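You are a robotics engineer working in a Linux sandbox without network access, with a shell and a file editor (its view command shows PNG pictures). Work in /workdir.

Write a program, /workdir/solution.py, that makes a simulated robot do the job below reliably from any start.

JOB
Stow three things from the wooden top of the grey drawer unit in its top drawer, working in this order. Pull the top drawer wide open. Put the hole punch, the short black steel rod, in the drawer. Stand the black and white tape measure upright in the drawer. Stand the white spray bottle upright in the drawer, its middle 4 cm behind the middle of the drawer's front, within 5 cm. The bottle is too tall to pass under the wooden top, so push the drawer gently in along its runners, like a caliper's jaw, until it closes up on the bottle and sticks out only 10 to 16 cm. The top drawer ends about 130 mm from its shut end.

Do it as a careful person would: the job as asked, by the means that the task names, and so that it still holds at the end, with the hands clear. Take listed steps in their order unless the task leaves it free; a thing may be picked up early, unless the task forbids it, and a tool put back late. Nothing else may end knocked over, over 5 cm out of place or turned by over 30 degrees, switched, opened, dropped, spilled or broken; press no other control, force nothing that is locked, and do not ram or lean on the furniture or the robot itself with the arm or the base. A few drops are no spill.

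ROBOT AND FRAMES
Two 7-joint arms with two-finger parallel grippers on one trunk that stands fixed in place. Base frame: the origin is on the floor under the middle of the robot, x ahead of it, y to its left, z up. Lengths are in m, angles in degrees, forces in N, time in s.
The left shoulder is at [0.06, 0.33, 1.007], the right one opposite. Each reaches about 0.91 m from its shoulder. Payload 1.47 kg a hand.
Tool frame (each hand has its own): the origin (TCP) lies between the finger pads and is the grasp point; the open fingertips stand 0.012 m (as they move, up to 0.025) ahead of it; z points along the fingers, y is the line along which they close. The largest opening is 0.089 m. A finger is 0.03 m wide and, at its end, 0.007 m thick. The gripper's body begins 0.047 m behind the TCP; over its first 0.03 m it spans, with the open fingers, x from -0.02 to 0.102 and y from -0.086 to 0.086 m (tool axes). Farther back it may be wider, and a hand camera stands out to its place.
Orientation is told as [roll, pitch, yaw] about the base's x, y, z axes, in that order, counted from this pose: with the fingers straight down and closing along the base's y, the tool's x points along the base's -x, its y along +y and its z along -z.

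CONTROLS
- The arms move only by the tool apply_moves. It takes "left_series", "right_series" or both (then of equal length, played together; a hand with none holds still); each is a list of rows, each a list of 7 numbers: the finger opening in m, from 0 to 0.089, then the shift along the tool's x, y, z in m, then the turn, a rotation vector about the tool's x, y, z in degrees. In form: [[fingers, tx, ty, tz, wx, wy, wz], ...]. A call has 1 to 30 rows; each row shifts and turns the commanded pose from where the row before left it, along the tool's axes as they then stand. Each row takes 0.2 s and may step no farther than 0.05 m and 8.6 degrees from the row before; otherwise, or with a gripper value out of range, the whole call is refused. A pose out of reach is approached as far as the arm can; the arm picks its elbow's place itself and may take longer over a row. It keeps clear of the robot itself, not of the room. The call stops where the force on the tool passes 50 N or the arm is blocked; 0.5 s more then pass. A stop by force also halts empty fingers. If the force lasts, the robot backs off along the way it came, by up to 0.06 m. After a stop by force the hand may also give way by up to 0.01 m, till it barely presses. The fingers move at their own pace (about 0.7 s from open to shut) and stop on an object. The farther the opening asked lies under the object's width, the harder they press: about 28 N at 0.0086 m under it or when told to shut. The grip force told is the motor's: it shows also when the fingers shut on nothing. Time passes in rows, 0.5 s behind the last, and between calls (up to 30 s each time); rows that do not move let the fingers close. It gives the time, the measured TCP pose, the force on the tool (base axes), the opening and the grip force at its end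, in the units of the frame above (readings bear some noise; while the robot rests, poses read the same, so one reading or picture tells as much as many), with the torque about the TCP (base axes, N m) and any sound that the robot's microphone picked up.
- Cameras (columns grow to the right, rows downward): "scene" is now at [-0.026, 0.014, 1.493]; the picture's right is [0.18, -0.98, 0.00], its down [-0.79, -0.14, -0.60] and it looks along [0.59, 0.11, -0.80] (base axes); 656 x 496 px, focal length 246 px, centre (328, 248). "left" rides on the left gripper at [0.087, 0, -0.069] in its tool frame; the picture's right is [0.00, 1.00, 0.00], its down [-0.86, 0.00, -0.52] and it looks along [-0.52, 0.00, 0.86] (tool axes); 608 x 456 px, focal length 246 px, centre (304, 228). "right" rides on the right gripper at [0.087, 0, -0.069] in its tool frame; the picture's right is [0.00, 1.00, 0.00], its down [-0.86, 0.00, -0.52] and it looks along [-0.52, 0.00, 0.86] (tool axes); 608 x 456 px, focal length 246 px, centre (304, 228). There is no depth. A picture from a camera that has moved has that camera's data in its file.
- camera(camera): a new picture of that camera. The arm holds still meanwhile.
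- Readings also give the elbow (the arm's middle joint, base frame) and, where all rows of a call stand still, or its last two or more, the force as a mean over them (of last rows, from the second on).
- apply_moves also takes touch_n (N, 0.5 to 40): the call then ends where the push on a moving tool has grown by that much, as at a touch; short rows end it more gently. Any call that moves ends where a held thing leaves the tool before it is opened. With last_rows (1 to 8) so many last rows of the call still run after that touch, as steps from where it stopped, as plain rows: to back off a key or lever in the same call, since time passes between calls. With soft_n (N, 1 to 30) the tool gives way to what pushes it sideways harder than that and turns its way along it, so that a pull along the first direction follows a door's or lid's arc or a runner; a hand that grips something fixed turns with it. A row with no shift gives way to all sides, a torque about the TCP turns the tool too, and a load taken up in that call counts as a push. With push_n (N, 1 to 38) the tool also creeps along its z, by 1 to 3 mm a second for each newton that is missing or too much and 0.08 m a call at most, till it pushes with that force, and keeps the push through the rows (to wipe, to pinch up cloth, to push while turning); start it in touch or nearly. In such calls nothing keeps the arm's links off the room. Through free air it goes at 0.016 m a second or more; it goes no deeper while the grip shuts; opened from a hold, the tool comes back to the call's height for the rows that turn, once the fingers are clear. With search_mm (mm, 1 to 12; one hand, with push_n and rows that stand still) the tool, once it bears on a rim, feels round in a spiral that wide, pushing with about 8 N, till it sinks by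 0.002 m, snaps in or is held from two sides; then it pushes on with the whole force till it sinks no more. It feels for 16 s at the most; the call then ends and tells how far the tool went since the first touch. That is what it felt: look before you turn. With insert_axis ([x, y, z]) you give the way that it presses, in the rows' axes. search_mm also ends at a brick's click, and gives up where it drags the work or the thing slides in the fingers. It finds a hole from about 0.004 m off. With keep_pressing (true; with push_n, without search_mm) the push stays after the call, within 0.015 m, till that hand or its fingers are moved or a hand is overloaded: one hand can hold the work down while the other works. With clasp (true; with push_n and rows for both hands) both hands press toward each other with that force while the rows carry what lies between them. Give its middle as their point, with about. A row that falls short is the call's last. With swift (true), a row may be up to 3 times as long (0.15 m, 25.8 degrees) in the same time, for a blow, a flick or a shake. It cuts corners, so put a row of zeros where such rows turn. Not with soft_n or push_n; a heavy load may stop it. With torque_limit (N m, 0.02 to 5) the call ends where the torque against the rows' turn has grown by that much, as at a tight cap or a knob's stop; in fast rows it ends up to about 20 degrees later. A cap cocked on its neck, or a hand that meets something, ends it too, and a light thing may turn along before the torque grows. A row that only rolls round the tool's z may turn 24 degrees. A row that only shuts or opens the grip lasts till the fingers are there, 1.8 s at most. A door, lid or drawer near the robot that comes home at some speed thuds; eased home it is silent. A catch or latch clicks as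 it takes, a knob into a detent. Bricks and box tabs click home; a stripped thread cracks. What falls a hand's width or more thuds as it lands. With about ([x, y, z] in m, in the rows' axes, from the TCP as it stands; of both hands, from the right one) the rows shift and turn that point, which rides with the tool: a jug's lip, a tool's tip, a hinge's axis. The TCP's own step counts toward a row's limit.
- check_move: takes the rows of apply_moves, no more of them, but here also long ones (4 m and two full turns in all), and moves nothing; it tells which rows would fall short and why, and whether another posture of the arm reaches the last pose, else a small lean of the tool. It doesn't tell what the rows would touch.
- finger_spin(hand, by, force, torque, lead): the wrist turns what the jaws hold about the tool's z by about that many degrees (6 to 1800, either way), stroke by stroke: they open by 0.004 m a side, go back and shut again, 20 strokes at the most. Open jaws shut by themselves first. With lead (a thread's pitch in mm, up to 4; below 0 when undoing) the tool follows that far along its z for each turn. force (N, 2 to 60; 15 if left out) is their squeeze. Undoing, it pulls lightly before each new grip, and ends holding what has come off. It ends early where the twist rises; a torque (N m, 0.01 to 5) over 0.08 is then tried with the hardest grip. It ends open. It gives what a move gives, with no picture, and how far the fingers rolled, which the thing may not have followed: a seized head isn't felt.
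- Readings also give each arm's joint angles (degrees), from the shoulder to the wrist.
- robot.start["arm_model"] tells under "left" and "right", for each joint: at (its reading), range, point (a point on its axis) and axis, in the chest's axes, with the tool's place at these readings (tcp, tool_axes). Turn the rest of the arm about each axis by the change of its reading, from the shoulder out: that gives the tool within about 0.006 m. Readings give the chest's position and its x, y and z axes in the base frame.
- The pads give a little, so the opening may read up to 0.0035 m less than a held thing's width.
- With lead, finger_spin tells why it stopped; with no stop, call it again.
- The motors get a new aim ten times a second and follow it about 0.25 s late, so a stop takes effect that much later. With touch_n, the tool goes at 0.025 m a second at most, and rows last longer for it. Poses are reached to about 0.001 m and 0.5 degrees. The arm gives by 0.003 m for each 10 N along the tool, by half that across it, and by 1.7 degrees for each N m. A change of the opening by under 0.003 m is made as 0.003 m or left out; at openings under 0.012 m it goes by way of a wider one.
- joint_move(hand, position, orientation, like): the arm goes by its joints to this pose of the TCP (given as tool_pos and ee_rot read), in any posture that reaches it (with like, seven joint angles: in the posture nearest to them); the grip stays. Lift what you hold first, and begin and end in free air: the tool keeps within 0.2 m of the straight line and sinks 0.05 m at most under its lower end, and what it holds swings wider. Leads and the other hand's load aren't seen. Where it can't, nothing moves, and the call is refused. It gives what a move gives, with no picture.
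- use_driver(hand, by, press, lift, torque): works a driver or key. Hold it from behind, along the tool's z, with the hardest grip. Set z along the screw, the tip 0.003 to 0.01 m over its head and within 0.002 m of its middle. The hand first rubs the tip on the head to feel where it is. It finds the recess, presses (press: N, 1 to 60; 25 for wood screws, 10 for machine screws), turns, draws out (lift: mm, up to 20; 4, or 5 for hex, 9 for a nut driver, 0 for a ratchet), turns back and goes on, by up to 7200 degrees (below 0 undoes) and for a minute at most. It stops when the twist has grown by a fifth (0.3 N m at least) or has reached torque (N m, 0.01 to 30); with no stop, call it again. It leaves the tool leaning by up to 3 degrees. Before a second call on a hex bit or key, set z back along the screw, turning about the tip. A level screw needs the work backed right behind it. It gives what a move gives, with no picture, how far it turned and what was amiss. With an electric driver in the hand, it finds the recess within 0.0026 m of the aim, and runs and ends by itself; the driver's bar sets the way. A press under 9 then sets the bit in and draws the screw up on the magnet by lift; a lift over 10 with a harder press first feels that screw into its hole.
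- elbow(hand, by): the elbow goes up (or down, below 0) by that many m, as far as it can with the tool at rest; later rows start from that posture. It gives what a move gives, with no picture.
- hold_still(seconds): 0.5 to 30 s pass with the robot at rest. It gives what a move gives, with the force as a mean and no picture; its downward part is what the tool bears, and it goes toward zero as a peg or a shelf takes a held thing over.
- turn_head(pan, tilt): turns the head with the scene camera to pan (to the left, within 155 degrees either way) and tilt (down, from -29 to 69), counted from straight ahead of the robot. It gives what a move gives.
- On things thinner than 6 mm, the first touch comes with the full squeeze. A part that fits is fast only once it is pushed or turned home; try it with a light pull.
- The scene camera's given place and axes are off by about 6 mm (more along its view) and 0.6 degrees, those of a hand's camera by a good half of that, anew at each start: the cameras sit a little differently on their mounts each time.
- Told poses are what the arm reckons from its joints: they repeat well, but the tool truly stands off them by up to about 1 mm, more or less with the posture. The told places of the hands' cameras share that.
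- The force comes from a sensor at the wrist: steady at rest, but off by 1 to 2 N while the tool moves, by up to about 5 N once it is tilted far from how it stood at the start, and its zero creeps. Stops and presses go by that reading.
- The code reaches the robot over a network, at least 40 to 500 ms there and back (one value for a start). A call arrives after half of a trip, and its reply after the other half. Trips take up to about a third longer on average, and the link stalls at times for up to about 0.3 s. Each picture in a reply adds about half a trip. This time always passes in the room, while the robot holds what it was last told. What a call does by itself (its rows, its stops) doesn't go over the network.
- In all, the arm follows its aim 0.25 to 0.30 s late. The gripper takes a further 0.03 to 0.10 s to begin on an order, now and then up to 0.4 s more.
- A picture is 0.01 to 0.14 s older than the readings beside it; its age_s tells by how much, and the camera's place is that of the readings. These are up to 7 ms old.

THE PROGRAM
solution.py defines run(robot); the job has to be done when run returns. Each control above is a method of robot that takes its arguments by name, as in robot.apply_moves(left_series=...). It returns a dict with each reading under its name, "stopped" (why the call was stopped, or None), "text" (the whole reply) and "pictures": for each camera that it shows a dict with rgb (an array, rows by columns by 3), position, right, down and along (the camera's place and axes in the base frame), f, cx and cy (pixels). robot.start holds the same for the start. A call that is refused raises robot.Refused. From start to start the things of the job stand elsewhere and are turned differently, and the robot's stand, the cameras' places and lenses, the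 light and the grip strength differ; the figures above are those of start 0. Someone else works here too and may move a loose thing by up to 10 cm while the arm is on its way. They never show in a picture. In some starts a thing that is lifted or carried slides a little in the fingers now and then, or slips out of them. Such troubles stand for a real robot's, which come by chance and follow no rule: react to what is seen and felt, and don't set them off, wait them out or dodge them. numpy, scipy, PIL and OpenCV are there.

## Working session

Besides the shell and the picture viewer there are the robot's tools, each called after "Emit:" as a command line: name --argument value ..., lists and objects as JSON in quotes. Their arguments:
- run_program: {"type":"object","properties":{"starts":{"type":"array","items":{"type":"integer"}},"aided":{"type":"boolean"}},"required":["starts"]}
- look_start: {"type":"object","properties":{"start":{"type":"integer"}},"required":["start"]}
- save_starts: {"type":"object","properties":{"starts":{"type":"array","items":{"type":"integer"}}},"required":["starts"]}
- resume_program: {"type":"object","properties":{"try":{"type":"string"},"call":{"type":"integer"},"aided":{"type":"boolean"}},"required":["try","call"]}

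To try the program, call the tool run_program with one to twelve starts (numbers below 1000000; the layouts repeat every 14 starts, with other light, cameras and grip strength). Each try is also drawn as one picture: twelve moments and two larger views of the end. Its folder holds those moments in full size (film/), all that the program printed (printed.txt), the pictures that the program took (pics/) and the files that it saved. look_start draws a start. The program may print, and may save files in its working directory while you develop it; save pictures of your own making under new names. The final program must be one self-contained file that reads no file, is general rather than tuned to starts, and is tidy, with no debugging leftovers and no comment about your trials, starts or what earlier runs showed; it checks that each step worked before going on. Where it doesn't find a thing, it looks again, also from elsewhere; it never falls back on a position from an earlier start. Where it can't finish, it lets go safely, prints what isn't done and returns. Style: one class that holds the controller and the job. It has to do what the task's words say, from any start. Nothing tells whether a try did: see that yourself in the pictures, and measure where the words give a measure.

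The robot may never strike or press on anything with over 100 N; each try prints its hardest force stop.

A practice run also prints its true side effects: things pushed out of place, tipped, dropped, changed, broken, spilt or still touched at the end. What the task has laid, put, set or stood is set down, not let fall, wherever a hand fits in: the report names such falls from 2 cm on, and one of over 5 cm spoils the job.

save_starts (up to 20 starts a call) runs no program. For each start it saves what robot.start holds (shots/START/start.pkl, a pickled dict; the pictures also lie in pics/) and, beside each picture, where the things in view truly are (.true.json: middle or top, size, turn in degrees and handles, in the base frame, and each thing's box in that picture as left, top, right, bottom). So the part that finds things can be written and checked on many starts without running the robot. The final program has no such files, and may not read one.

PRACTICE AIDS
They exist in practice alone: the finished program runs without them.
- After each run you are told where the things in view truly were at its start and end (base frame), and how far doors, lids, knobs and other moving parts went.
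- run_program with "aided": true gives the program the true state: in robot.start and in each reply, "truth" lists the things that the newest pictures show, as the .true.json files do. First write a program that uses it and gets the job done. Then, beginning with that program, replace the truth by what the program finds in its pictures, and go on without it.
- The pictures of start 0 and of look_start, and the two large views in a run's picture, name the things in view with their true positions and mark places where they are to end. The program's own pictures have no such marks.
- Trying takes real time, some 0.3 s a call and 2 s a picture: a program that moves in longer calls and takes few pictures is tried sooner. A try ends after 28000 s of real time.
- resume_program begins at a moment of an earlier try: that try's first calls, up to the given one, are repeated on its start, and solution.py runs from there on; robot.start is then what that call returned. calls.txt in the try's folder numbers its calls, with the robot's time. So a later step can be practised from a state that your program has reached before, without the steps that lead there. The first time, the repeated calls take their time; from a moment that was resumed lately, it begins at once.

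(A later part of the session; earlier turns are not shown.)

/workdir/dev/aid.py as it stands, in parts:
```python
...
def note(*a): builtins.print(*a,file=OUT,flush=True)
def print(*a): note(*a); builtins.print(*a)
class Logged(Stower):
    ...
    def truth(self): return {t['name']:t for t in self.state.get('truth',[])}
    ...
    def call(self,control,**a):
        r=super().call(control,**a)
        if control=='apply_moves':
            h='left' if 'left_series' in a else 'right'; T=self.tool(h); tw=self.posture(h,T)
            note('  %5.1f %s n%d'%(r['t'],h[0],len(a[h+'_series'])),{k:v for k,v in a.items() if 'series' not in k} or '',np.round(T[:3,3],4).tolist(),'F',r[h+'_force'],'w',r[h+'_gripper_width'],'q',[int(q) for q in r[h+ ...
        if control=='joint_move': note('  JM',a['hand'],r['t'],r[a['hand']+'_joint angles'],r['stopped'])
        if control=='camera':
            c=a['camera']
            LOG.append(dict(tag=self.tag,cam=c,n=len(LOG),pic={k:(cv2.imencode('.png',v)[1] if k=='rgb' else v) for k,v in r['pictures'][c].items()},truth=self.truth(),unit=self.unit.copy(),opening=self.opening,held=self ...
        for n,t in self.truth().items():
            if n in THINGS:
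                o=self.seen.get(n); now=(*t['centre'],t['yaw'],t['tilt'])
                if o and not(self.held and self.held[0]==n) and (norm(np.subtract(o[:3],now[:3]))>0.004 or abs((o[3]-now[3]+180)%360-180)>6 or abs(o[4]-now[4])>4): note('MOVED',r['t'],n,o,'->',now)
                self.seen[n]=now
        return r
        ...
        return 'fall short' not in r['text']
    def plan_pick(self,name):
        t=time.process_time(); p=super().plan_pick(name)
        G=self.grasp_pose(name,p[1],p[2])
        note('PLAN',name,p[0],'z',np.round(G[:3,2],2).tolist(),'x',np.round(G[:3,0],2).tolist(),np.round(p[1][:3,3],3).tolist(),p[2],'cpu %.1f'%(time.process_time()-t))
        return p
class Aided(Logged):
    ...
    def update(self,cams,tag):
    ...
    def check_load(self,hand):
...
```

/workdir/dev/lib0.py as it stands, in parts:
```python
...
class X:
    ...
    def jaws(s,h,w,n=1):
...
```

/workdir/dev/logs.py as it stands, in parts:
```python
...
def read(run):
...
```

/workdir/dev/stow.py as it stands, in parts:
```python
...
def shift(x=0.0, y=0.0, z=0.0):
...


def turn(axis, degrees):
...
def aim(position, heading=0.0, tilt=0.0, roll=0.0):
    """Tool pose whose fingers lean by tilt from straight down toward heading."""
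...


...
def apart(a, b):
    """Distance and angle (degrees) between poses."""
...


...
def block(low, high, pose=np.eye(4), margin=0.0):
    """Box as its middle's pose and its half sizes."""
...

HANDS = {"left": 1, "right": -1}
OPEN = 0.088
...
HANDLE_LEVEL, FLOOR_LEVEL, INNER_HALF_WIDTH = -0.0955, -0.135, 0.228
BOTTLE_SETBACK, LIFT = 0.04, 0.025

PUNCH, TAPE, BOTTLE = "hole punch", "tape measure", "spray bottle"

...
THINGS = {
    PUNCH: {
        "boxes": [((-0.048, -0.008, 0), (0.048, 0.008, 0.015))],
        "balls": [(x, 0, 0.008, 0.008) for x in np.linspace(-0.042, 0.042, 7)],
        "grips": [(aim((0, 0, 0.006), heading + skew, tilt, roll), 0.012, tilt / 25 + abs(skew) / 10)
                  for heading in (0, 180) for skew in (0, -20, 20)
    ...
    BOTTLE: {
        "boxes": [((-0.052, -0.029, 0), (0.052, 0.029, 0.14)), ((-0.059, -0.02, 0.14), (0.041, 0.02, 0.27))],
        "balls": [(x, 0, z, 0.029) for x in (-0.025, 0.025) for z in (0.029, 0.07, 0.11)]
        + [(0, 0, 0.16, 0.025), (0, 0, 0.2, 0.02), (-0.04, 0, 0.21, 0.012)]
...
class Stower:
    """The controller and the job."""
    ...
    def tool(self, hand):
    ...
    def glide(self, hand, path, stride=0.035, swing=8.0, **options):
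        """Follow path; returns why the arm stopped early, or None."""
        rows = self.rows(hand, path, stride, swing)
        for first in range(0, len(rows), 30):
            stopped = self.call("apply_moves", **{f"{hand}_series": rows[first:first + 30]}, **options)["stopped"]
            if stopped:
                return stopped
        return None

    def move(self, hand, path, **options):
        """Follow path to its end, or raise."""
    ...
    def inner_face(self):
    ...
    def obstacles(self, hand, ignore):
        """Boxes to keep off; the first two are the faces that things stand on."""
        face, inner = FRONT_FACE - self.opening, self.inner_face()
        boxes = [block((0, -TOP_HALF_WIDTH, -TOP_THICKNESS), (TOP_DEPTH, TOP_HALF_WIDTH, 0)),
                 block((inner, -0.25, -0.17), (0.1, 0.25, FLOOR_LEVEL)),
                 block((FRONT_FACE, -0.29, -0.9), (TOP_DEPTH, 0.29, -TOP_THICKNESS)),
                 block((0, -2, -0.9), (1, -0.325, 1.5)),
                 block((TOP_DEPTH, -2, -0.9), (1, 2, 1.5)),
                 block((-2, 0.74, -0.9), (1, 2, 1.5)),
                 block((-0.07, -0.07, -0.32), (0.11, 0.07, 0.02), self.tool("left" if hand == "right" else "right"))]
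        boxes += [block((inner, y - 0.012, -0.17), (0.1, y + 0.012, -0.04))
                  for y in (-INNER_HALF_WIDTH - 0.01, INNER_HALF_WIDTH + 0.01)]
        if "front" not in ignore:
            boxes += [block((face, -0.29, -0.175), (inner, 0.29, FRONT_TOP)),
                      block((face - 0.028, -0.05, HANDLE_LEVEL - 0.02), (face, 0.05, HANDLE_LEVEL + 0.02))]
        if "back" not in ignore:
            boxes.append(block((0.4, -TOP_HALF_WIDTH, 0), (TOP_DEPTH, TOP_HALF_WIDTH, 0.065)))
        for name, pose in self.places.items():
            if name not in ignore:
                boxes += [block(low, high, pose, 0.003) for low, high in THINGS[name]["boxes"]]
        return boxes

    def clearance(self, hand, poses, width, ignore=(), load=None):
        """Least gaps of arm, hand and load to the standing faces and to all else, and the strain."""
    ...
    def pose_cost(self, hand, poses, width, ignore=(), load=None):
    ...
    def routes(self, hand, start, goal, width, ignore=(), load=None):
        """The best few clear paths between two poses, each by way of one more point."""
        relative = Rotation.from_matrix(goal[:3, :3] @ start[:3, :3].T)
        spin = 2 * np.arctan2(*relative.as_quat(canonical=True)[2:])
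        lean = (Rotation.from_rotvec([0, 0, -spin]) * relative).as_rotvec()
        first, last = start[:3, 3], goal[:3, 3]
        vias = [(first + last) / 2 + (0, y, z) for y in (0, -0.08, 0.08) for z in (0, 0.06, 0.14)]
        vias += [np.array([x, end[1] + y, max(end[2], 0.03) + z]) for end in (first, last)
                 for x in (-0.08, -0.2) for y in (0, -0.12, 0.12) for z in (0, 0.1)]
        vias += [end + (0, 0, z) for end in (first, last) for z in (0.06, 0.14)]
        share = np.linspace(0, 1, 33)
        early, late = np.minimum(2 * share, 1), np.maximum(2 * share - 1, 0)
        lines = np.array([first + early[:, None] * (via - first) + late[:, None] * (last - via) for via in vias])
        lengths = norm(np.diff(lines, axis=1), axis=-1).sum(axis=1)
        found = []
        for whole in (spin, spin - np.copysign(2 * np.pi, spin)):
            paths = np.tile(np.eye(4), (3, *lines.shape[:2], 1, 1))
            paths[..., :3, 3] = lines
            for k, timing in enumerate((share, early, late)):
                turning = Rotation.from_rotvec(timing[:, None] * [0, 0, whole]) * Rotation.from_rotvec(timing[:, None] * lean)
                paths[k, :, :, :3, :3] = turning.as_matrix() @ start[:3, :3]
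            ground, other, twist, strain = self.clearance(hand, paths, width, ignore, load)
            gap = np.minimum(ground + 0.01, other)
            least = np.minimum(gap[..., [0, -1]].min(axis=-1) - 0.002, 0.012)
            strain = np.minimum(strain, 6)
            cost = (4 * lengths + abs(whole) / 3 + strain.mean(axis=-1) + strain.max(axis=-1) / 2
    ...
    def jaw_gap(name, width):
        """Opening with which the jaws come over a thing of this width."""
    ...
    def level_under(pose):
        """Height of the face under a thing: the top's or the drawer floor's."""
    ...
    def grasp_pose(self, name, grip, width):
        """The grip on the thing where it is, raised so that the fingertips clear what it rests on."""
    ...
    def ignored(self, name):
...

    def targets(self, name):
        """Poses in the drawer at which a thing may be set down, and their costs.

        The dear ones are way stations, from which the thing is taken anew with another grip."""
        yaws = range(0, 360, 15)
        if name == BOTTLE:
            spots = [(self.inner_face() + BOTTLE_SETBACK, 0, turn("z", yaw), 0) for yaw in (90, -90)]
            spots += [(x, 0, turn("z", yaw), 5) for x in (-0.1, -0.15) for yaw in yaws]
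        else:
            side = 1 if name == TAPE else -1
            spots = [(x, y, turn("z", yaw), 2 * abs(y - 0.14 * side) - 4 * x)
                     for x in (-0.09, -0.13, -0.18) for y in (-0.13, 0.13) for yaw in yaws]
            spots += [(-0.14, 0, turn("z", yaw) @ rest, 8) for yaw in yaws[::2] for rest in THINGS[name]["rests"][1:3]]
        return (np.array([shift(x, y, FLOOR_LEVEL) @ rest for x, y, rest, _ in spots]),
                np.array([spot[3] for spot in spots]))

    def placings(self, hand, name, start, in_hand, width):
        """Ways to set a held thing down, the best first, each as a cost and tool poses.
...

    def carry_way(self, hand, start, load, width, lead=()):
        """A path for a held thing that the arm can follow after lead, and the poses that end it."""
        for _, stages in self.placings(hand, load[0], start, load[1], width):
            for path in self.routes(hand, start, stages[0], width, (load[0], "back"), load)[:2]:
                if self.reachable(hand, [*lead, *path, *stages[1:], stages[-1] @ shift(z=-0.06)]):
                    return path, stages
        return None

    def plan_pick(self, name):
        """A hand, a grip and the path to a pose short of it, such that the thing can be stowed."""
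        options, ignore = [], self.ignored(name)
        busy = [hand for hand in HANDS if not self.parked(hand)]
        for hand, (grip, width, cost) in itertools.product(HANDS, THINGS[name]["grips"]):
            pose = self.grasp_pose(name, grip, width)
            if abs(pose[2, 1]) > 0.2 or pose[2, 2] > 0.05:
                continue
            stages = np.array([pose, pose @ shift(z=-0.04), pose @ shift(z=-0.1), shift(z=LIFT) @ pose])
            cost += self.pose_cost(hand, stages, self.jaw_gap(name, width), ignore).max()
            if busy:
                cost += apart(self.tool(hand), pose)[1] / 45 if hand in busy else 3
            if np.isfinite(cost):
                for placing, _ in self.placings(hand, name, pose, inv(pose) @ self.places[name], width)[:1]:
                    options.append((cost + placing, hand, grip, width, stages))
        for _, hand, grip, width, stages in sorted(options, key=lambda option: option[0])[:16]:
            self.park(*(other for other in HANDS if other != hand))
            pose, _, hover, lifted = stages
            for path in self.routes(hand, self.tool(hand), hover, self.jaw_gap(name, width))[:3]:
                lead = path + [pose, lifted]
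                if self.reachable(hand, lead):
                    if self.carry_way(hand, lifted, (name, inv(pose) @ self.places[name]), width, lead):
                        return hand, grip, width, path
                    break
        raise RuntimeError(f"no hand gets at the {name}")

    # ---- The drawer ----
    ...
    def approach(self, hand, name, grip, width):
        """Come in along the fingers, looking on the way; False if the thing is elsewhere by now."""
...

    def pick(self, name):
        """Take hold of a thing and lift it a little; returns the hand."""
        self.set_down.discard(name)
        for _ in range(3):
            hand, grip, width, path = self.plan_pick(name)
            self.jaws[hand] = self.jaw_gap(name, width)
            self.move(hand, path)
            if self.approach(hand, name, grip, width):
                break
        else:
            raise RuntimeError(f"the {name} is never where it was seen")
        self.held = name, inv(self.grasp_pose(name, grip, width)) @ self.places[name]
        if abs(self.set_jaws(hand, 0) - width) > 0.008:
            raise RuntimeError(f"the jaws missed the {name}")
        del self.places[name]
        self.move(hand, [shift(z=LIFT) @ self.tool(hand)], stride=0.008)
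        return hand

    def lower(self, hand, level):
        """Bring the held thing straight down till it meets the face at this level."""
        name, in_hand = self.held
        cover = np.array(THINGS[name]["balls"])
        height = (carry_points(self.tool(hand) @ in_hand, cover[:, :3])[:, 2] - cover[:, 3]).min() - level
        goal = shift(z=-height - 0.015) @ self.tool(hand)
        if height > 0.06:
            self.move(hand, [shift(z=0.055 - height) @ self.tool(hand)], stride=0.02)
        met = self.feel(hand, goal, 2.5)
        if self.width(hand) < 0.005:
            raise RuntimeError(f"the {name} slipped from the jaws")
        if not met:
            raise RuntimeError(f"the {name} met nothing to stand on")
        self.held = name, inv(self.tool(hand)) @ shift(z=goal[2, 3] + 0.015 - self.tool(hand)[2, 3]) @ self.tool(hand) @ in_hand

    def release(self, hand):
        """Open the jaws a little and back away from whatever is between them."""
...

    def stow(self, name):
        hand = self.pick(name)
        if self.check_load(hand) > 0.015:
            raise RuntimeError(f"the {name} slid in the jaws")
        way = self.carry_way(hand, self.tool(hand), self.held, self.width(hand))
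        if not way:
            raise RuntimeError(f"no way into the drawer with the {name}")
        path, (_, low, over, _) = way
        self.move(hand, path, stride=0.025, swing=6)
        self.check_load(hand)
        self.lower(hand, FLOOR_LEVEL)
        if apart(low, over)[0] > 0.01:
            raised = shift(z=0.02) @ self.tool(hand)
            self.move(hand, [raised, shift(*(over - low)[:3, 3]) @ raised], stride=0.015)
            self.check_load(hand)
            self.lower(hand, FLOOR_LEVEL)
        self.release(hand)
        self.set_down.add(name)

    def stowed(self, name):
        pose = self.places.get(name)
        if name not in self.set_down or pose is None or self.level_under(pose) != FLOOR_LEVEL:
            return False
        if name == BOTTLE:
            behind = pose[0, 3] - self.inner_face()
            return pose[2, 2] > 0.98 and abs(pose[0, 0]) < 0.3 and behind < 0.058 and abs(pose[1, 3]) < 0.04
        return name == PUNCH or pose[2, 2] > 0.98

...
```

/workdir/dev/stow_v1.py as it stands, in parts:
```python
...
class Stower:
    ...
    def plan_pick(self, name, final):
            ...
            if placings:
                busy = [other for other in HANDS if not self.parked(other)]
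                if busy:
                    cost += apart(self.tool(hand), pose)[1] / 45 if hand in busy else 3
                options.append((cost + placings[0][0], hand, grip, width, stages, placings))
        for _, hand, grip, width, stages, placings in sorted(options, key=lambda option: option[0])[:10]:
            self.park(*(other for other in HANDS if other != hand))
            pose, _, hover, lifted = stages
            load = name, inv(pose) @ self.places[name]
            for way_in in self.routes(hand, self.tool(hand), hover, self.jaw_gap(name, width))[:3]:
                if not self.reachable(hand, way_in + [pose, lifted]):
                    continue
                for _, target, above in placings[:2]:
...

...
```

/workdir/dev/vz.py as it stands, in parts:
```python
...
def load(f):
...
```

```bash
cd /workdir/runs; for s in 2 3 8 9 10 11 12 13; do echo "== $s"; grep -E "^(PLAN|MOVED|LYING)|left the tool|SLID.*[1-9][0-9]\.0" 010_start$s/log.txt | grep -v Trouble| cut -c1-210; done; grep -h CHECK 010_start1[01]/log.txt | cut -c1-160 | sort | uniq -c | sort -rn | head
```

```text
== 2
PLAN hole punch right z [0.0, 0.34, -0.94] x [-0.0, -0.94, -0.34] [0.0, 0.0, 0.006] 0.012 cpu 0.8
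   94.8 r n16  [-0.0899, 0.1299, 0.0571] F [0.8, -0.2, 0.4] w 0.0 q [26, 19, 20, 99, 13, 52, 113] st 0.0 stopped in row 16 (right hand): the held thing left the tool heard: thud
MOVED 96.0 hole punch (0.46, 0.131, 0.78, -137.0, 104) -> (0.445, 0.126, 0.766, 5.0, 88)
PLAN hole punch left z [0.0, 0.0, -1.0] x [0.09, -1.0, 0.0] [0.0, 0.0, 0.006] 0.012 cpu 1.3
  124.7 l n28  [-0.0925, 0.0976, -0.0847] F [-0.2, 0.1, -0.1] w 0.0 q [43, 11, -12, 132, 4, 37, -103] st 0.0 stopped in row 10 (left hand): the held thing left the tool heard: thud
PLAN hole punch left z [0.0, 0.0, -1.0] x [-0.52, -0.86, 0.0] [0.0, 0.0, 0.006] 0.012 cpu 1.5
  162.1 l n16  [-0.0917, -0.0517, -0.0836] F [-0.7, -0.4, 0.3] w 0.0 q [46, 25, -1, 110, 0, 44, -120] st 0.0 stopped in row 13 (left hand): the held thing left the tool
PLAN hole punch left z [0.0, 0.0, -1.0] x [-0.98, -0.17, 0.0] [0.0, 0.0, 0.006] 0.012 cpu 1.1
  197.7 l n8  [-0.0891, -0.1121, -0.0825] F [0.0, -0.3, 0.1] w 0.0 q [52, 32, -4, 98, 3, 49, -119] st 0.0 stopped in row 7 (left hand): the held thing left the tool
PLAN hole punch left z [0.0, 0.0, -1.0] x [-1.0, -0.09, 0.0] [0.0, 0.0, 0.006] 0.012 cpu 1.0
PLAN tape measure right z [0.6, -0.24, -0.77] x [0.71, -0.29, 0.64] [0.0, 0.0, 0.035] 0.032 cpu 0.7
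PLAN spray bottle left z [0.72, 0.55, -0.42] x [-0.34, -0.25, -0.91] [0.005, -0.006, 0.191] 0.027 cpu 0.8
PLAN spray bottle right z [0.0, 0.0, -1.0] x [0.28, 0.96, 0.0] [0.0, 0.0, 0.252] 0.027 cpu 0.8
SLID spray bottle [7.0, -1.0, -27.0] 0
PLAN spray bottle right z [0.0, 0.0, -1.0] x [0.28, 0.96, 0.0] [0.0, 0.0, 0.252] 0.027 cpu 0.8
MOVED 418.3 hole punch (0.448, -0.129, 0.766, 108.0, 88) -> (0.623, -0.129, 0.766, 108.0, 88)
MOVED 418.3 tape measure (0.448, 0.13, 0.794, -165.0, 1) -> (0.623, 0.13, 0.794, -165.0, 1)
MOVED 418.3 spray bottle (0.244, 0.004, 0.895, -89.0, 0) -> (0.419, 0.004, 0.895, -89.0, 0)
MOVED 420.9 hole punch (0.623, -0.129, 0.766, 108.0, 88) -> (0.681, -0.129, 0.766, 108.0, 88)
MOVED 420.9 tape measure (0.623, 0.13, 0.794, -165.0, 1) -> (0.682, 0.13, 0.794, -165.0, 1)
MOVED 420.9 spray bottle (0.419, 0.004, 0.895, -89.0, 0) -> (0.477, 0.004, 0.895, -89.0, 0)
MOVED 424.0 hole punch (0.681, -0.129, 0.766, 108.0, 88) -> (0.714, -0.129, 0.766, 108.0, 88)
MOVED 424.0 tape measure (0.682, 0.13, 0.794, -165.0, 1) -> (0.715, 0.13, 0.794, -165.0, 1)
MOVED 424.0 spray bottle (0.477, 0.004, 0.895, -89.0, 0) -> (0.51, 0.004, 0.895, -89.0, 0)
== 3
PLAN hole punch right z [0.0, 0.0, -1.0] x [-0.0, 1.0, 0.0] [0.0, 0.0, 0.006] 0.012 cpu 1.3
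PLAN tape measure right z [0.63, -0.11, -0.77] x [0.75, -0.13, 0.64] [0.0, 0.0, 0.035] 0.032 cpu 0.6
PLAN spray bottle left z [0.07, -0.64, -0.77] x [-0.08, 0.76, -0.64] [-0.014, 0.0, 0.252] 0.027 cpu 0.7
MOVED 224.3 hole punch (0.4, -0.179, 0.766, 177.0, 88) -> (0.578, -0.179, 0.766, 177.0, 88)
MOVED 224.3 tape measure (0.399, 0.078, 0.794, -165.0, 1) -> (0.576, 0.078, 0.794, -165.0, 1)
MOVED 224.3 spray bottle (0.245, -0.049, 0.895, -90.0, 0) -> (0.423, -0.049, 0.895, -90.0, 0)
MOVED 225.3 hole punch (0.578, -0.179, 0.766, 177.0, 88) -> (0.585, -0.179, 0.766, 177.0, 88)
MOVED 225.3 tape measure (0.576, 0.078, 0.794, -165.0, 1) -> (0.583, 0.078, 0.794, -165.0, 1)
MOVED 225.3 spray bottle (0.423, -0.049, 0.895, -90.0, 0) -> (0.43, -0.049, 0.895, -90.0, 0)
MOVED 228.2 hole punch (0.585, -0.179, 0.766, 177.0, 88) -> (0.615, -0.179, 0.766, 177.0, 88)
MOVED 228.2 tape measure (0.583, 0.078, 0.794, -165.0, 1) -> (0.613, 0.078, 0.794, -165.0, 1)
MOVED 228.2 spray bottle (0.43, -0.049, 0.895, -90.0, 0) -> (0.46, -0.049, 0.895, -90.0, 0)
== 8
PLAN hole punch right z [0.0, 0.17, -0.98] x [-0.0, 0.98, 0.17] [0.0, 0.0, 0.006] 0.012 cpu 0.7
PLAN tape measure right z [0.05, -0.17, -0.98] x [0.29, -0.94, 0.17] [0.0, 0.0, 0.035] 0.032 cpu 0.8
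PLAN spray bottle right z [0.76, -0.49, -0.42] x [-0.35, 0.23, -0.91] [0.005, 0.006, 0.191] 0.027 cpu 0.6
MOVED 233.0 hole punch (0.45, -0.23, 0.766, -137.0, 88) -> (0.627, -0.23, 0.766, -137.0, 88)
MOVED 233.0 tape measure (0.45, 0.03, 0.794, 135.0, 1) -> (0.627, 0.03, 0.794, 135.0, 1)
MOVED 233.0 spray bottle (0.247, -0.102, 0.895, 91.0, 0) -> (0.424, -0.102, 0.895, 91.0, 0)
MOVED 235.5 hole punch (0.627, -0.23, 0.766, -137.0, 88) -> (0.681, -0.23, 0.766, -137.0, 88)
MOVED 235.5 tape measure (0.627, 0.03, 0.794, 135.0, 1) -> (0.681, 0.03, 0.794, 135.0, 1)
MOVED 235.5 spray bottle (0.424, -0.102, 0.895, 91.0, 0) -> (0.478, -0.102, 0.895, 91.0, 0)
MOVED 238.3 hole punch (0.681, -0.23, 0.766, -137.0, 88) -> (0.714, -0.23, 0.766, -137.0, 88)
MOVED 238.3 tape measure (0.681, 0.03, 0.794, 135.0, 1) -> (0.714, 0.03, 0.794, 135.0, 1)
MOVED 238.3 spray bottle (0.478, -0.102, 0.895, 91.0, 0) -> (0.511, -0.102, 0.895, 91.0, 0)
== 9
PLAN hole punch left z [-0.0, -0.34, -0.94] x [0.0, 0.94, -0.34] [0.0, 0.0, 0.006] 0.012 cpu 0.9
PLAN tape measure right z [0.27, -0.42, -0.87] x [0.47, -0.73, 0.5] [0.0, 0.0, 0.035] 0.032 cpu 1.0
PLAN spray bottle left z [0.48, 0.43, -0.77] x [0.57, 0.51, 0.64] [-0.014, 0.0, 0.252] 0.027 cpu 0.5
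MOVED 206.7 hole punch (0.448, -0.131, 0.766, 162.0, 88) -> (0.62, -0.131, 0.766, 162.0, 88)
MOVED 206.7 tape measure (0.447, 0.13, 0.794, -165.0, 1) -> (0.619, 0.13, 0.794, -165.0, 1)
MOVED 206.7 spray bottle (0.245, 0.005, 0.895, -91.0, 0) -> (0.416, 0.005, 0.895, -91.0, 0)
MOVED 209.3 hole punch (0.62, -0.131, 0.766, 162.0, 88) -> (0.679, -0.131, 0.766, 162.0, 88)
MOVED 209.3 tape measure (0.619, 0.13, 0.794, -165.0, 1) -> (0.678, 0.13, 0.794, -165.0, 1)
MOVED 209.3 spray bottle (0.416, 0.005, 0.895, -91.0, 0) -> (0.475, 0.005, 0.895, -91.0, 0)
MOVED 212.3 hole punch (0.679, -0.131, 0.766, 162.0, 88) -> (0.712, -0.131, 0.766, 162.0, 88)
MOVED 212.3 tape measure (0.678, 0.13, 0.794, -165.0, 1) -> (0.711, 0.13, 0.794, -165.0, 1)
MOVED 212.3 spray bottle (0.475, 0.005, 0.895, -91.0, 0) -> (0.509, 0.005, 0.895, -91.0, 0)
== 10
PLAN hole punch right z [0.0, 0.17, -0.98] x [-0.0, -0.98, -0.17] [0.0, 0.0, 0.006] 0.012 cpu 0.8
== 11
PLAN hole punch right z [0.0, 0.17, -0.98] x [-0.0, -0.98, -0.17] [0.0, 0.0, 0.006] 0.012 cpu 0.8
== 12
PLAN hole punch right z [0.0, 0.0, -1.0] x [-0.34, -0.94, 0.0] [0.0, 0.0, 0.006] 0.012 cpu 1.2
PLAN tape measure right z [0.0, 0.0, -1.0] x [0.99, 0.1, 0.0] [0.0, 0.0, 0.035] 0.032 cpu 1.4
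PLAN spray bottle left z [-0.01, -0.64, -0.77] x [0.01, 0.77, -0.64] [-0.003, 0.0, 0.252] 0.027 cpu 0.6
MOVED 240.4 hole punch (0.4, 0.083, 0.766, -173.0, 88) -> (0.578, 0.083, 0.766, -173.0, 88)
MOVED 240.4 tape measure (0.308, 0.08, 0.794, 30.0, 1) -> (0.486, 0.08, 0.794, 30.0, 1)
MOVED 240.4 spray bottle (0.245, -0.058, 0.895, 90.0, 0) -> (0.423, -0.058, 0.895, 90.0, 0)
MOVED 241.5 hole punch (0.578, 0.083, 0.766, -173.0, 88) -> (0.583, 0.083, 0.766, -173.0, 88)
MOVED 241.5 tape measure (0.486, 0.08, 0.794, 30.0, 1) -> (0.492, 0.08, 0.794, 30.0, 1)
MOVED 241.5 spray bottle (0.423, -0.058, 0.895, 90.0, 0) -> (0.429, -0.058, 0.895, 90.0, 0)
MOVED 244.6 hole punch (0.583, 0.083, 0.766, -173.0, 88) -> (0.615, 0.083, 0.766, -173.0, 88)
MOVED 244.6 tape measure (0.492, 0.08, 0.794, 30.0, 1) -> (0.523, 0.08, 0.794, 30.0, 1)
MOVED 244.6 spray bottle (0.429, -0.058, 0.895, 90.0, 0) -> (0.46, -0.058, 0.895, 90.0, 0)
== 13
PLAN hole punch right z [0.0, 0.0, -1.0] x [-0.0, -1.0, 0.0] [0.0, 0.0, 0.006] 0.012 cpu 0.7
PLAN tape measure right z [0.04, 0.34, -0.94] x [-0.11, -0.93, -0.34] [0.0, 0.0, 0.035] 0.032 cpu 0.7
PLAN spray bottle left z [0.53, 0.36, -0.77] x [0.64, 0.43, 0.64] [-0.003, 0.0, 0.252] 0.027 cpu 0.8
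MOVED 181.7 spray bottle (0.242, -0.054, 0.896, 90.0, 1) -> (0.241, -0.058, 0.895, 90.0, 0)
MOVED 214.6 hole punch (0.45, 0.082, 0.766, -168.0, 88) -> (0.627, 0.082, 0.766, -168.0, 88)
MOVED 214.6 tape measure (0.359, 0.08, 0.794, -75.0, 1) -> (0.535, 0.08, 0.794, -75.0, 1)
MOVED 214.6 spray bottle (0.241, -0.058, 0.895, 90.0, 0) -> (0.417, -0.058, 0.895, 90.0, 0)
MOVED 217.2 hole punch (0.627, 0.082, 0.766, -168.0, 88) -> (0.686, 0.082, 0.766, -168.0, 88)
MOVED 217.2 tape measure (0.535, 0.08, 0.794, -75.0, 1) -> (0.595, 0.08, 0.794, -75.0, 1)
MOVED 217.2 spray bottle (0.417, -0.058, 0.895, 90.0, 0) -> (0.477, -0.058, 0.895, 90.0, 0)
MOVED 220.1 hole punch (0.686, 0.082, 0.766, -168.0, 88) -> (0.719, 0.082, 0.766, -168.0, 88)
MOVED 220.1 tape measure (0.595, 0.08, 0.794, -75.0, 1) -> (0.628, 0.08, 0.794, -75.0, 1)
MOVED 220.1 spray bottle (0.477, -0.058, 0.895, 90.0, 0) -> (0.51, -0.058, 0.895, 90.0, 0)
```

```bash
cd /workdir/dev; cat > fake.py <<'E'
from logs import *
import stow
class Fake:
    def __init__(s,start): s.start=start
    def check_move(s,**k): return {'text':'every row is in reach'}
def at(run,idx=-1):
    L=pickle.load(open(run+'/log.pkl','rb')); e=L[idx]
    st=pickle.load(open('../shots/0/start.pkl','rb')); S=Stower(Fake(st)); S.state.update(e['state']); S.unit=e['unit']; S.opening=e['opening']; S.places=dict(e['places'])
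    return S
E
cat > d1.py <<'E'
from fake import *
for r in (10,11):
    S=at(f'../runs/010_start{r}'); name=TAPE; print(r,{k:np.round(v[:3,3],3).tolist() for k,v in S.places.items()})
    out=[]
    for hand,(grip,width,cost) in itertools.product(HANDS,THINGS[name]['grips']):
        pose=S.grasp_pose(name,grip,width)
        if abs(pose[2,1])>0.2 or pose[2,2]>0.05: continue
        st=np.array([pose,pose@shift(z=-0.04),pose@shift(z=-0.1),shift(z=LIFT)@pose])
        g,o,tw,sn=S.clearance(hand,st,S.jaw_gap(name,width),S.ignored(name))
        if np.isfinite(sn.max()):
            pl=S.placings(hand,name,pose,inv(pose)@S.places[name],width)
            out.append((sn.max(),hand,np.round(pose[:3,2],2).tolist(),np.round(pose[:3,0],2).tolist(),width,'g %.3f o %.3f st %.1f'%(g.min(),o.min(),sn.max()),[round(p[0],1) for p in pl[:2]]))
    for o in sorted(out,key=lambda o:o[0])[:22]: print('  ',*o[1:])
E
python3 d1.py
```

```text
10 {'tape measure': [0.215, -0.023, -0.0], 'spray bottle': [0.169, 0.117, 0.0], 'hole punch': [-0.09, 0.129, -0.135]}
   left [0.77, 0.01, -0.64] [-0.64, -0.01, -0.77] 0.072 g -0.015 o -0.006 st 0.0 [np.float64(8.0), np.float64(8.1)]
   left [0.77, 0.01, -0.64] [0.64, 0.01, 0.77] 0.072 g 0.011 o -0.006 st 0.0 [np.float64(2.0), np.float64(2.3)]
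   left [0.87, 0.02, -0.5] [-0.5, -0.01, -0.87] 0.072 g -0.028 o -0.005 st 0.0 [np.float64(8.0), np.float64(8.1)]
   left [0.87, 0.02, -0.5] [0.5, 0.01, 0.87] 0.072 g 0.011 o -0.003 st 0.0 [np.float64(2.4), np.float64(2.7)]
   right [0.5, 0.01, -0.87] [0.87, 0.02, 0.5] 0.072 g 0.013 o -0.012 st 0.0 [np.float64(1.0), np.float64(1.5)]
   right [0.64, 0.01, -0.77] [0.77, 0.01, 0.64] 0.072 g 0.012 o -0.009 st 0.0 [np.float64(1.5), np.float64(1.5)]
   right [0.77, 0.01, -0.64] [-0.64, -0.01, -0.77] 0.072 g -0.015 o -0.006 st 0.0 [np.float64(8.1), np.float64(8.4)]
   right [0.77, 0.01, -0.64] [0.64, 0.01, 0.77] 0.072 g 0.011 o -0.006 st 0.0 [np.float64(1.5), np.float64(1.6)]
   right [0.34, 0.01, -0.94] [0.94, 0.02, 0.34] 0.072 g 0.014 o -0.011 st 0.3 [np.float64(0.8), np.float64(1.1)]
   right [0.64, 0.01, -0.77] [-0.77, -0.01, -0.64] 0.072 g 0.005 o -0.009 st 0.3 [np.float64(1.5), np.float64(1.5)]
   right [0.87, 0.02, -0.5] [-0.5, -0.01, -0.87] 0.072 g -0.028 o -0.005 st 0.4 [np.float64(8.2), np.float64(8.2)]
   right [0.87, 0.02, -0.5] [0.5, 0.01, 0.87] 0.072 g 0.011 o -0.003 st 0.4 [np.float64(1.8), np.float64(1.8)]
   left [0.64, 0.01, -0.77] [-0.77, -0.01, -0.64] 0.072 g 0.005 o -0.009 st 0.5 [np.float64(1.1), np.float64(1.3)]
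   left [0.64, 0.01, -0.77] [0.77, 0.01, 0.64] 0.072 g 0.012 o -0.009 st 0.5 [np.float64(1.1), np.float64(1.3)]
   right [0.5, 0.01, -0.87] [-0.87, -0.02, -0.5] 0.072 g 0.013 o -0.012 st 0.8 [np.float64(1.5), np.float64(1.5)]
   left [0.94, 0.02, -0.34] [-0.34, -0.01, -0.94] 0.072 g -0.028 o -0.023 st 0.8 [np.float64(8.1), np.float64(8.1)]
   left [0.94, 0.02, -0.34] [0.34, 0.01, 0.94] 0.072 g -0.005 o -0.002 st 0.8 [np.float64(8.1), np.float64(8.6)]
   right [-0.02, 0.94, -0.34] [0.01, -0.34, -0.94] 0.032 g -0.028 o -0.069 st 1.0 []
   right [-0.02, 0.94, -0.34] [-0.01, 0.34, 0.94] 0.032 g 0.000 o -0.069 st 1.0 [np.float64(3.3), np.float64(3.3)]
   right [-0.02, 0.87, -0.5] [0.01, -0.5, -0.87] 0.032 g -0.028 o -0.056 st 1.1 []
   right [-0.02, 0.87, -0.5] [-0.01, 0.5, 0.87] 0.032 g 0.014 o -0.056 st 1.1 [np.float64(1.2), np.float64(1.9)]
   right [-0.02, 0.98, -0.17] [0.0, -0.17, -0.98] 0.032 g -0.028 o -0.069 st 1.2 []
11 {'tape measure': [0.315, 0.181, -0.0], 'spray bottle': [0.116, 0.112, 0.0], 'hole punch': [-0.088, 0.131, -0.135]}
   left [0.47, -0.17, -0.87] [0.81, -0.3, 0.5] 0.072 g 0.013 o 0.035 st 0.0 [np.float64(1.1), np.float64(1.2)]
   left [0.6, -0.22, -0.77] [0.72, -0.26, 0.64] 0.072 g 0.012 o 0.012 st 0.0 [np.float64(1.6), np.float64(1.6)]
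   left [0.72, -0.26, -0.64] [0.6, -0.22, 0.77] 0.072 g 0.011 o -0.013 st 0.2 [np.float64(1.9), np.float64(2.0)]
   left [0.32, -0.12, -0.94] [0.88, -0.32, 0.34] 0.072 g 0.014 o 0.029 st 1.0 [np.float64(0.9), np.float64(1.1)]
   left [0.72, -0.26, -0.64] [-0.6, 0.22, -0.77] 0.072 g -0.015 o -0.013 st 1.4 [np.float64(8.6), np.float64(9.4)]
   left [0.6, -0.22, -0.77] [-0.72, 0.26, -0.64] 0.072 g 0.005 o 0.012 st 1.7 [np.float64(1.6), np.float64(1.6)]
   left [0.47, -0.17, -0.87] [-0.81, 0.3, -0.5] 0.072 g 0.013 o 0.035 st 1.9 [np.float64(1.5), np.float64(1.5)]
   left [0.32, -0.12, -0.94] [-0.88, 0.32, -0.34] 0.072 g 0.014 o 0.029 st 3.0 [np.float64(1.4), np.float64(1.5)]
   left [0.88, -0.32, -0.34] [-0.32, 0.12, -0.94] 0.072 g -0.028 o -0.023 st 4.2 [np.float64(8.0), np.float64(8.3)]
   left [0.93, -0.34, -0.17] [-0.16, 0.06, -0.98] 0.072 g -0.028 o -0.028 st 4.5 [np.float64(8.1), np.float64(8.2)]
   left [0.94, -0.34, -0.0] [-0.0, 0.0, -1.0] 0.072 g -0.026 o -0.028 st 4.7 [np.float64(8.1), np.float64(8.1)]
   left [0.88, -0.32, -0.34] [0.32, -0.12, 0.94] 0.072 g -0.005 o 0.000 st 5.0 [np.float64(8.6), np.float64(8.8)]
   left [0.81, -0.3, -0.5] [-0.47, 0.17, -0.87] 0.072 g -0.028 o -0.006 st 5.9 [np.float64(8.1), np.float64(8.2)]
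   left [0.81, -0.3, -0.5] [0.47, -0.17, 0.87] 0.072 g 0.011 o -0.006 st 5.9 [np.float64(2.0), np.float64(2.6)]
   left [0.93, -0.34, -0.17] [0.16, -0.06, 0.98] 0.072 g -0.023 o 0.004 st 6.1 [np.float64(8.5), np.float64(8.7)]
   left [0.94, -0.34, -0.0] [0.0, 0.0, 1.0] 0.072 g -0.026 o -0.010 st 6.6 [np.float64(8.3), np.float64(8.5)]
```

```bash
cd /workdir/dev; python3 - <<'E'
s=open('stow.py').read()
def rep(a,b,n=1):
    global s
    assert s.count(a)>=1,a
    s=s.replace(a,b)
rep('''        "boxes": [((-0.052, -0.029, 0), (0.052, 0.029, 0.14)), ((-0.059, -0.02, 0.14), (0.041, 0.02, 0.27))],
''','''        "boxes": [((-0.055, -0.032, 0), (0.055, 0.032, 0.13)), ((-0.04, -0.027, 0.13), (0.04, 0.027, 0.195)),
                  ((-0.062, -0.019, 0.195), (0.044, 0.019, 0.272))],
''')
rep("block((0, -2, -0.9), (1, -0.325, 1.5))","block((0.12, -2, -0.9), (1, -0.37, 1.5))")
a=s.index('        first, last = start[:3, 3], goal[:3, 3]'); b=s.index('        lengths = norm(np.diff(lines')
s=s[:a]+'''        first, last = start[:3, 3], goal[:3, 3]
        one, two = (2 * first + last) / 3, (first + 2 * last) / 3
        vias = [(one + (0, y, z), two + (0, y, z)) for y in (0, -0.06, 0.06, -0.12, 0.12) for z in (0, 0.06, 0.14)]
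        corners = [np.array([x, end[1] + y, max(end[2], 0.03) + z]) for end in (first, last)
                   for x in (-0.08, -0.2) for y in (0, -0.12, 0.12) for z in (0, 0.1)]
        corners += [end + (0, 0, z) for end in (first, last) for z in (0.06, 0.14)]
        vias += [(via, (via + last) / 2) if norm(via - first) < norm(via - last) else ((first + via) / 2, via)
                 for via in corners]
        share = np.linspace(0, 1, 37)
        early, late = np.minimum(1.5 * share, 1), np.maximum(1.5 * share - 0.5, 0)
        weights = np.maximum(1 - np.abs(3 * share[:, None] - np.arange(4)), 0)
        lines = weights @ np.array([(first, *pair, last) for pair in vias])
'''+s[b:]
rep('"""The best few clear paths between two poses, each by way of one more point."""','"""The best few clear paths between two poses, each by way of two more points."""')
a=s.index('    def targets(self'); b=s.index('    def carry_way(')
s=s[:a]+'''    def spots_in_drawer(self, name):
        """Poses at which a thing may be set down, and their costs. The middle lane is the bottle's.

        The dear ones are way stations, from which the thing is taken anew with another grip."""
        if name == BOTTLE:
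            spots = [(shift(self.inner_face() + BOTTLE_SETBACK) @ turn("z", yaw), 0) for yaw in (90, -90)]
            spots += [(shift(x) @ turn("z", yaw), 6) for x in (-0.1, -0.15) for yaw in YAWS]
        else:
            spots = [(shift(x, y) @ turn("z", yaw), 0)
                     for x in (-0.09, -0.14, -0.19) for y in (-0.13, 0.13) for yaw in YAWS]
            spots += [(shift(-0.14) @ turn("z", yaw) @ rest, 8) for yaw in YAWS[::2] for rest in THINGS[name]["rests"][1:3]]
        return [(shift(z=FLOOR_LEVEL) @ pose, cost) for pose, cost in spots]

    def spots_aside(self, wanted):
        """Poses on the top at which a thing leaves the way to the wanted one free, and their costs."""
        return [(shift(x, y) @ turn("z", yaw), 40 * max(0.26 - abs(y - self.places[wanted][1, 3]), 0))
                for x in (0.07, 0.14) for y in np.linspace(-0.22, 0.22, 7) for yaw in YAWS[::2]]

    def placings(self, hand, start, load, width, spots):
        """Ways to set a held thing down, the best first, each as a cost and tool poses.

        The poses lead from past the top's edge down into the drawer, low along it and to rest."""
        name, in_hand = load
        targets, cost = map(np.array, zip(*spots))
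        rest = targets @ inv(in_hand)
        entry = rest.copy()
        drop = self.level_under(start @ in_hand) - self.level_under(targets[0])
        if name == BOTTLE and drop:
            entry[:, 0, 3] += (-0.07 - targets[:, 0, 3]) * (cost == 0)
        stages = [shift(z=LIFT + drop) @ entry, shift(z=LIFT) @ entry, shift(z=LIFT) @ rest, rest]
        gap = min(OPEN, width + 0.018)
        cost = (cost + 5 * apart(start, rest)[0] + apart(start, rest)[1] / 150
                + self.pose_cost(hand, np.array(stages), gap, (name,), load).max(axis=0)
                + self.pose_cost(hand, rest @ shift(z=-0.06), gap, (name,)) / 3)
        return [(cost[k], [stage[k] for stage in stages]) for k in np.argsort(cost)[:6] if np.isfinite(cost[k])]

'''+s[b:]
rep("def carry_way(self, hand, start, load, width, lead=()):","def carry_way(self, hand, start, load, width, spots, lead=()):")
rep("self.placings(hand, load[0], start, load[1], width):","self.placings(hand, start, load, width, spots):")
rep('''    def plan_pick(self, name):
        """A hand, a grip and the path to a pose short of it, such that the thing can be stowed."""''','''    def plan_pick(self, name, spots):
        """A hand, a grip and the path to a pose short of it, such that the thing can go to one of the spots."""''')
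rep('''                for placing, _ in self.placings(hand, name, pose, inv(pose) @ self.places[name], width)[:1]:
                    options.append((cost + placing, hand, grip, width, stages))
        for _, hand, grip, width, stages in''','''                load = name, inv(pose) @ self.places[name]
                for placing, _ in self.placings(hand, pose, load, width, spots)[:1]:
                    options.append((cost + placing, hand, grip, width, stages, load))
        for _, hand, grip, width, stages, load in''')
rep("(name, inv(pose) @ self.places[name]), width, lead):","load, width, spots, lead):")
rep('''        raise RuntimeError(f"no hand gets at the {name}")
''','''        return None
''')
a=s.index('    def pick(self'); b=s.index('        self.held = name, inv(self.grasp_pose')
s=s[:a]+'''    def pick(self, name, spots):
        """Take hold of a thing and lift it a little; returns the hand, or None if none gets at it."""
        self.set_down.discard(name)
        for _ in range(3):
            plan = self.plan_pick(name, spots)
            if not plan:
                return None
            hand, grip, width, path = plan
            self.jaws[hand] = self.jaw_gap(name, width)
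            self.move(hand, path)
            if self.approach(hand, name, grip, width):
                break
        else:
            raise RuntimeError(f"the {name} is never where it was seen")
'''+s[b:]
a=s.index('    def stow(self'); b=s.index('    def stowed(')
s=s[:a]+'''    def transfer(self, name, spots):
        """Take a thing to one of the spots; False if no hand gets at it."""
        hand, level = self.pick(name, spots), self.level_under(spots[0][0])
        if not hand:
            return False
        if self.check_load(hand) > 0.015:
            raise RuntimeError(f"the {name} slid in the jaws")
        way = self.carry_way(hand, self.tool(hand), self.held, self.width(hand), spots)
        if not way:
            raise RuntimeError(f"there is no clear way for the {name}")
        path, (_, low, over, _) = way
        self.move(hand, path, stride=0.025, swing=6)
        self.lower(hand, level)
        if apart(low, over)[0] > 0.01:
            raised = shift(z=0.02) @ self.tool(hand)
            self.move(hand, [raised, shift(*(over - low)[:3, 3]) @ raised], stride=0.015)
            self.lower(hand, level)
        self.release(hand)
        return True

    def stow(self, name):
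        """Put a thing in the drawer or, where another one bars the way, move that one aside."""
        if name not in self.places:
            raise RuntimeError(f"the {name} is nowhere to be seen")
        if self.transfer(name, self.spots_in_drawer(name)):
            self.set_down.add(name)
            return
        level = self.level_under(self.places[name])
        others = [other for other, pose in self.places.items() if other != name and self.level_under(pose) == level]
        for other in sorted(others, key=lambda other: apart(self.places[other], self.places[name])[0] - 0.1 * (other == BOTTLE)):
            if self.transfer(other, self.spots_in_drawer(other) if level else self.spots_aside(name)):
                return
        raise RuntimeError(f"no hand gets at the {name}")

'''+s[b:]
rep('''        name, in_hand = self.held
        cover = np.array(THINGS[name]["balls"])
        height =''','''        self.check_load(hand)
        name, in_hand = self.held
        cover = np.array(THINGS[name]["balls"])
        height =''')
rep('''PUNCH, TAPE, BOTTLE = "hole''','''YAWS = range(0, 360, 15)

PUNCH, TAPE, BOTTLE = "hole''')
rep("aim((0, 0, 0.006), heading + skew","aim((0.0, 0, 0.006), heading + skew")
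open('stow.py','w').write(s)
a=open('aid.py').read()
a=a.replace('''    def plan_pick(self,name):
        t=time.process_time(); p=super().plan_pick(name)
''','''    def plan_pick(self,name,spots):
        t=time.process_time(); p=super().plan_pick(name,spots)
        if not p: note('PLAN',name,None,'cpu %.1f'%(time.process_time()-t)); return p
''').replace("if n in THINGS:\n                o=","if n in THINGS and self.opening>0.33 and abs(self.truth().get('top drawer',{'now':self.opening})['now']-self.opening)<0.004:\n                o=")
open('aid.py','w').write(a)
E
cat > d2.py <<'E'
from fake import *
import time
for r in (10,11):
    S=at(f'../runs/010_start{r}'); t=time.time()
    for name,sp in ((TAPE,S.spots_in_drawer(TAPE)),(BOTTLE,S.spots_aside(TAPE))):
        p=S.plan_pick(name,sp); print(r,name,p and (p[0],np.round(S.grasp_pose(name,p[1],p[2])[:3,[0,2]].T,2).tolist(),p[2]),'%.1f'%(time.time()-t))
        if p:
            G=S.grasp_pose(name,p[1],p[2]); w=S.carry_way(p[0],shift(z=LIFT)@G,(name,inv(G)@S.places[name]),p[2],sp); print('   ',[np.round(q[:3,3],2).tolist() for q in w[0]])
E
python3 d2.py
```

```text
10 tape measure ('right', [[-0.01, 0.64, 0.77], [-0.01, 0.77, -0.64]], 0.032) 0.5
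    [[0.17, -0.03, 0.06], [0.13, -0.03, 0.06], [0.08, -0.03, 0.06], [0.04, -0.01, 0.06], [-0.01, 0.0, 0.06], [-0.05, 0.02, 0.06], [-0.1, 0.06, 0.06], [-0.14, 0.09, 0.06], [-0.19, 0.13, 0.06]]
10 spray bottle ('right', [[-0.11, -0.33, -0.94], [0.29, 0.89, -0.34]], 0.027) 1.7
    [[0.17, 0.13, 0.28], [0.16, 0.14, 0.28], [0.16, 0.16, 0.28], [0.16, 0.17, 0.28], [0.15, 0.18, 0.28], [0.15, 0.19, 0.28], [0.15, 0.2, 0.28], [0.15, 0.21, 0.28], [0.14, 0.22, 0.28]]
11 tape measure ('left', [[-0.81, 0.3, -0.5], [0.47, -0.17, -0.87]], 0.072) 4.9
    [[0.25, 0.2, 0.05], [0.18, 0.22, 0.05], [0.12, 0.24, 0.05], [0.05, 0.26, 0.05], [-0.01, 0.28, 0.05], [-0.08, 0.3, 0.05], [-0.12, 0.24, 0.05], [-0.15, 0.19, 0.05], [-0.19, 0.13, 0.05]]
11 spray bottle ('right', [[0.85, 0.18, 0.5], [0.49, 0.1, -0.87]], 0.027) 6.7
    [[0.11, 0.09, 0.28], [0.11, 0.07, 0.28], [0.11, 0.05, 0.28], [0.12, 0.03, 0.28], [0.12, 0.01, 0.28], [0.12, -0.01, 0.28], [0.12, -0.03, 0.28], [0.13, -0.05, 0.28], [0.13, -0.07, 0.28]]
```

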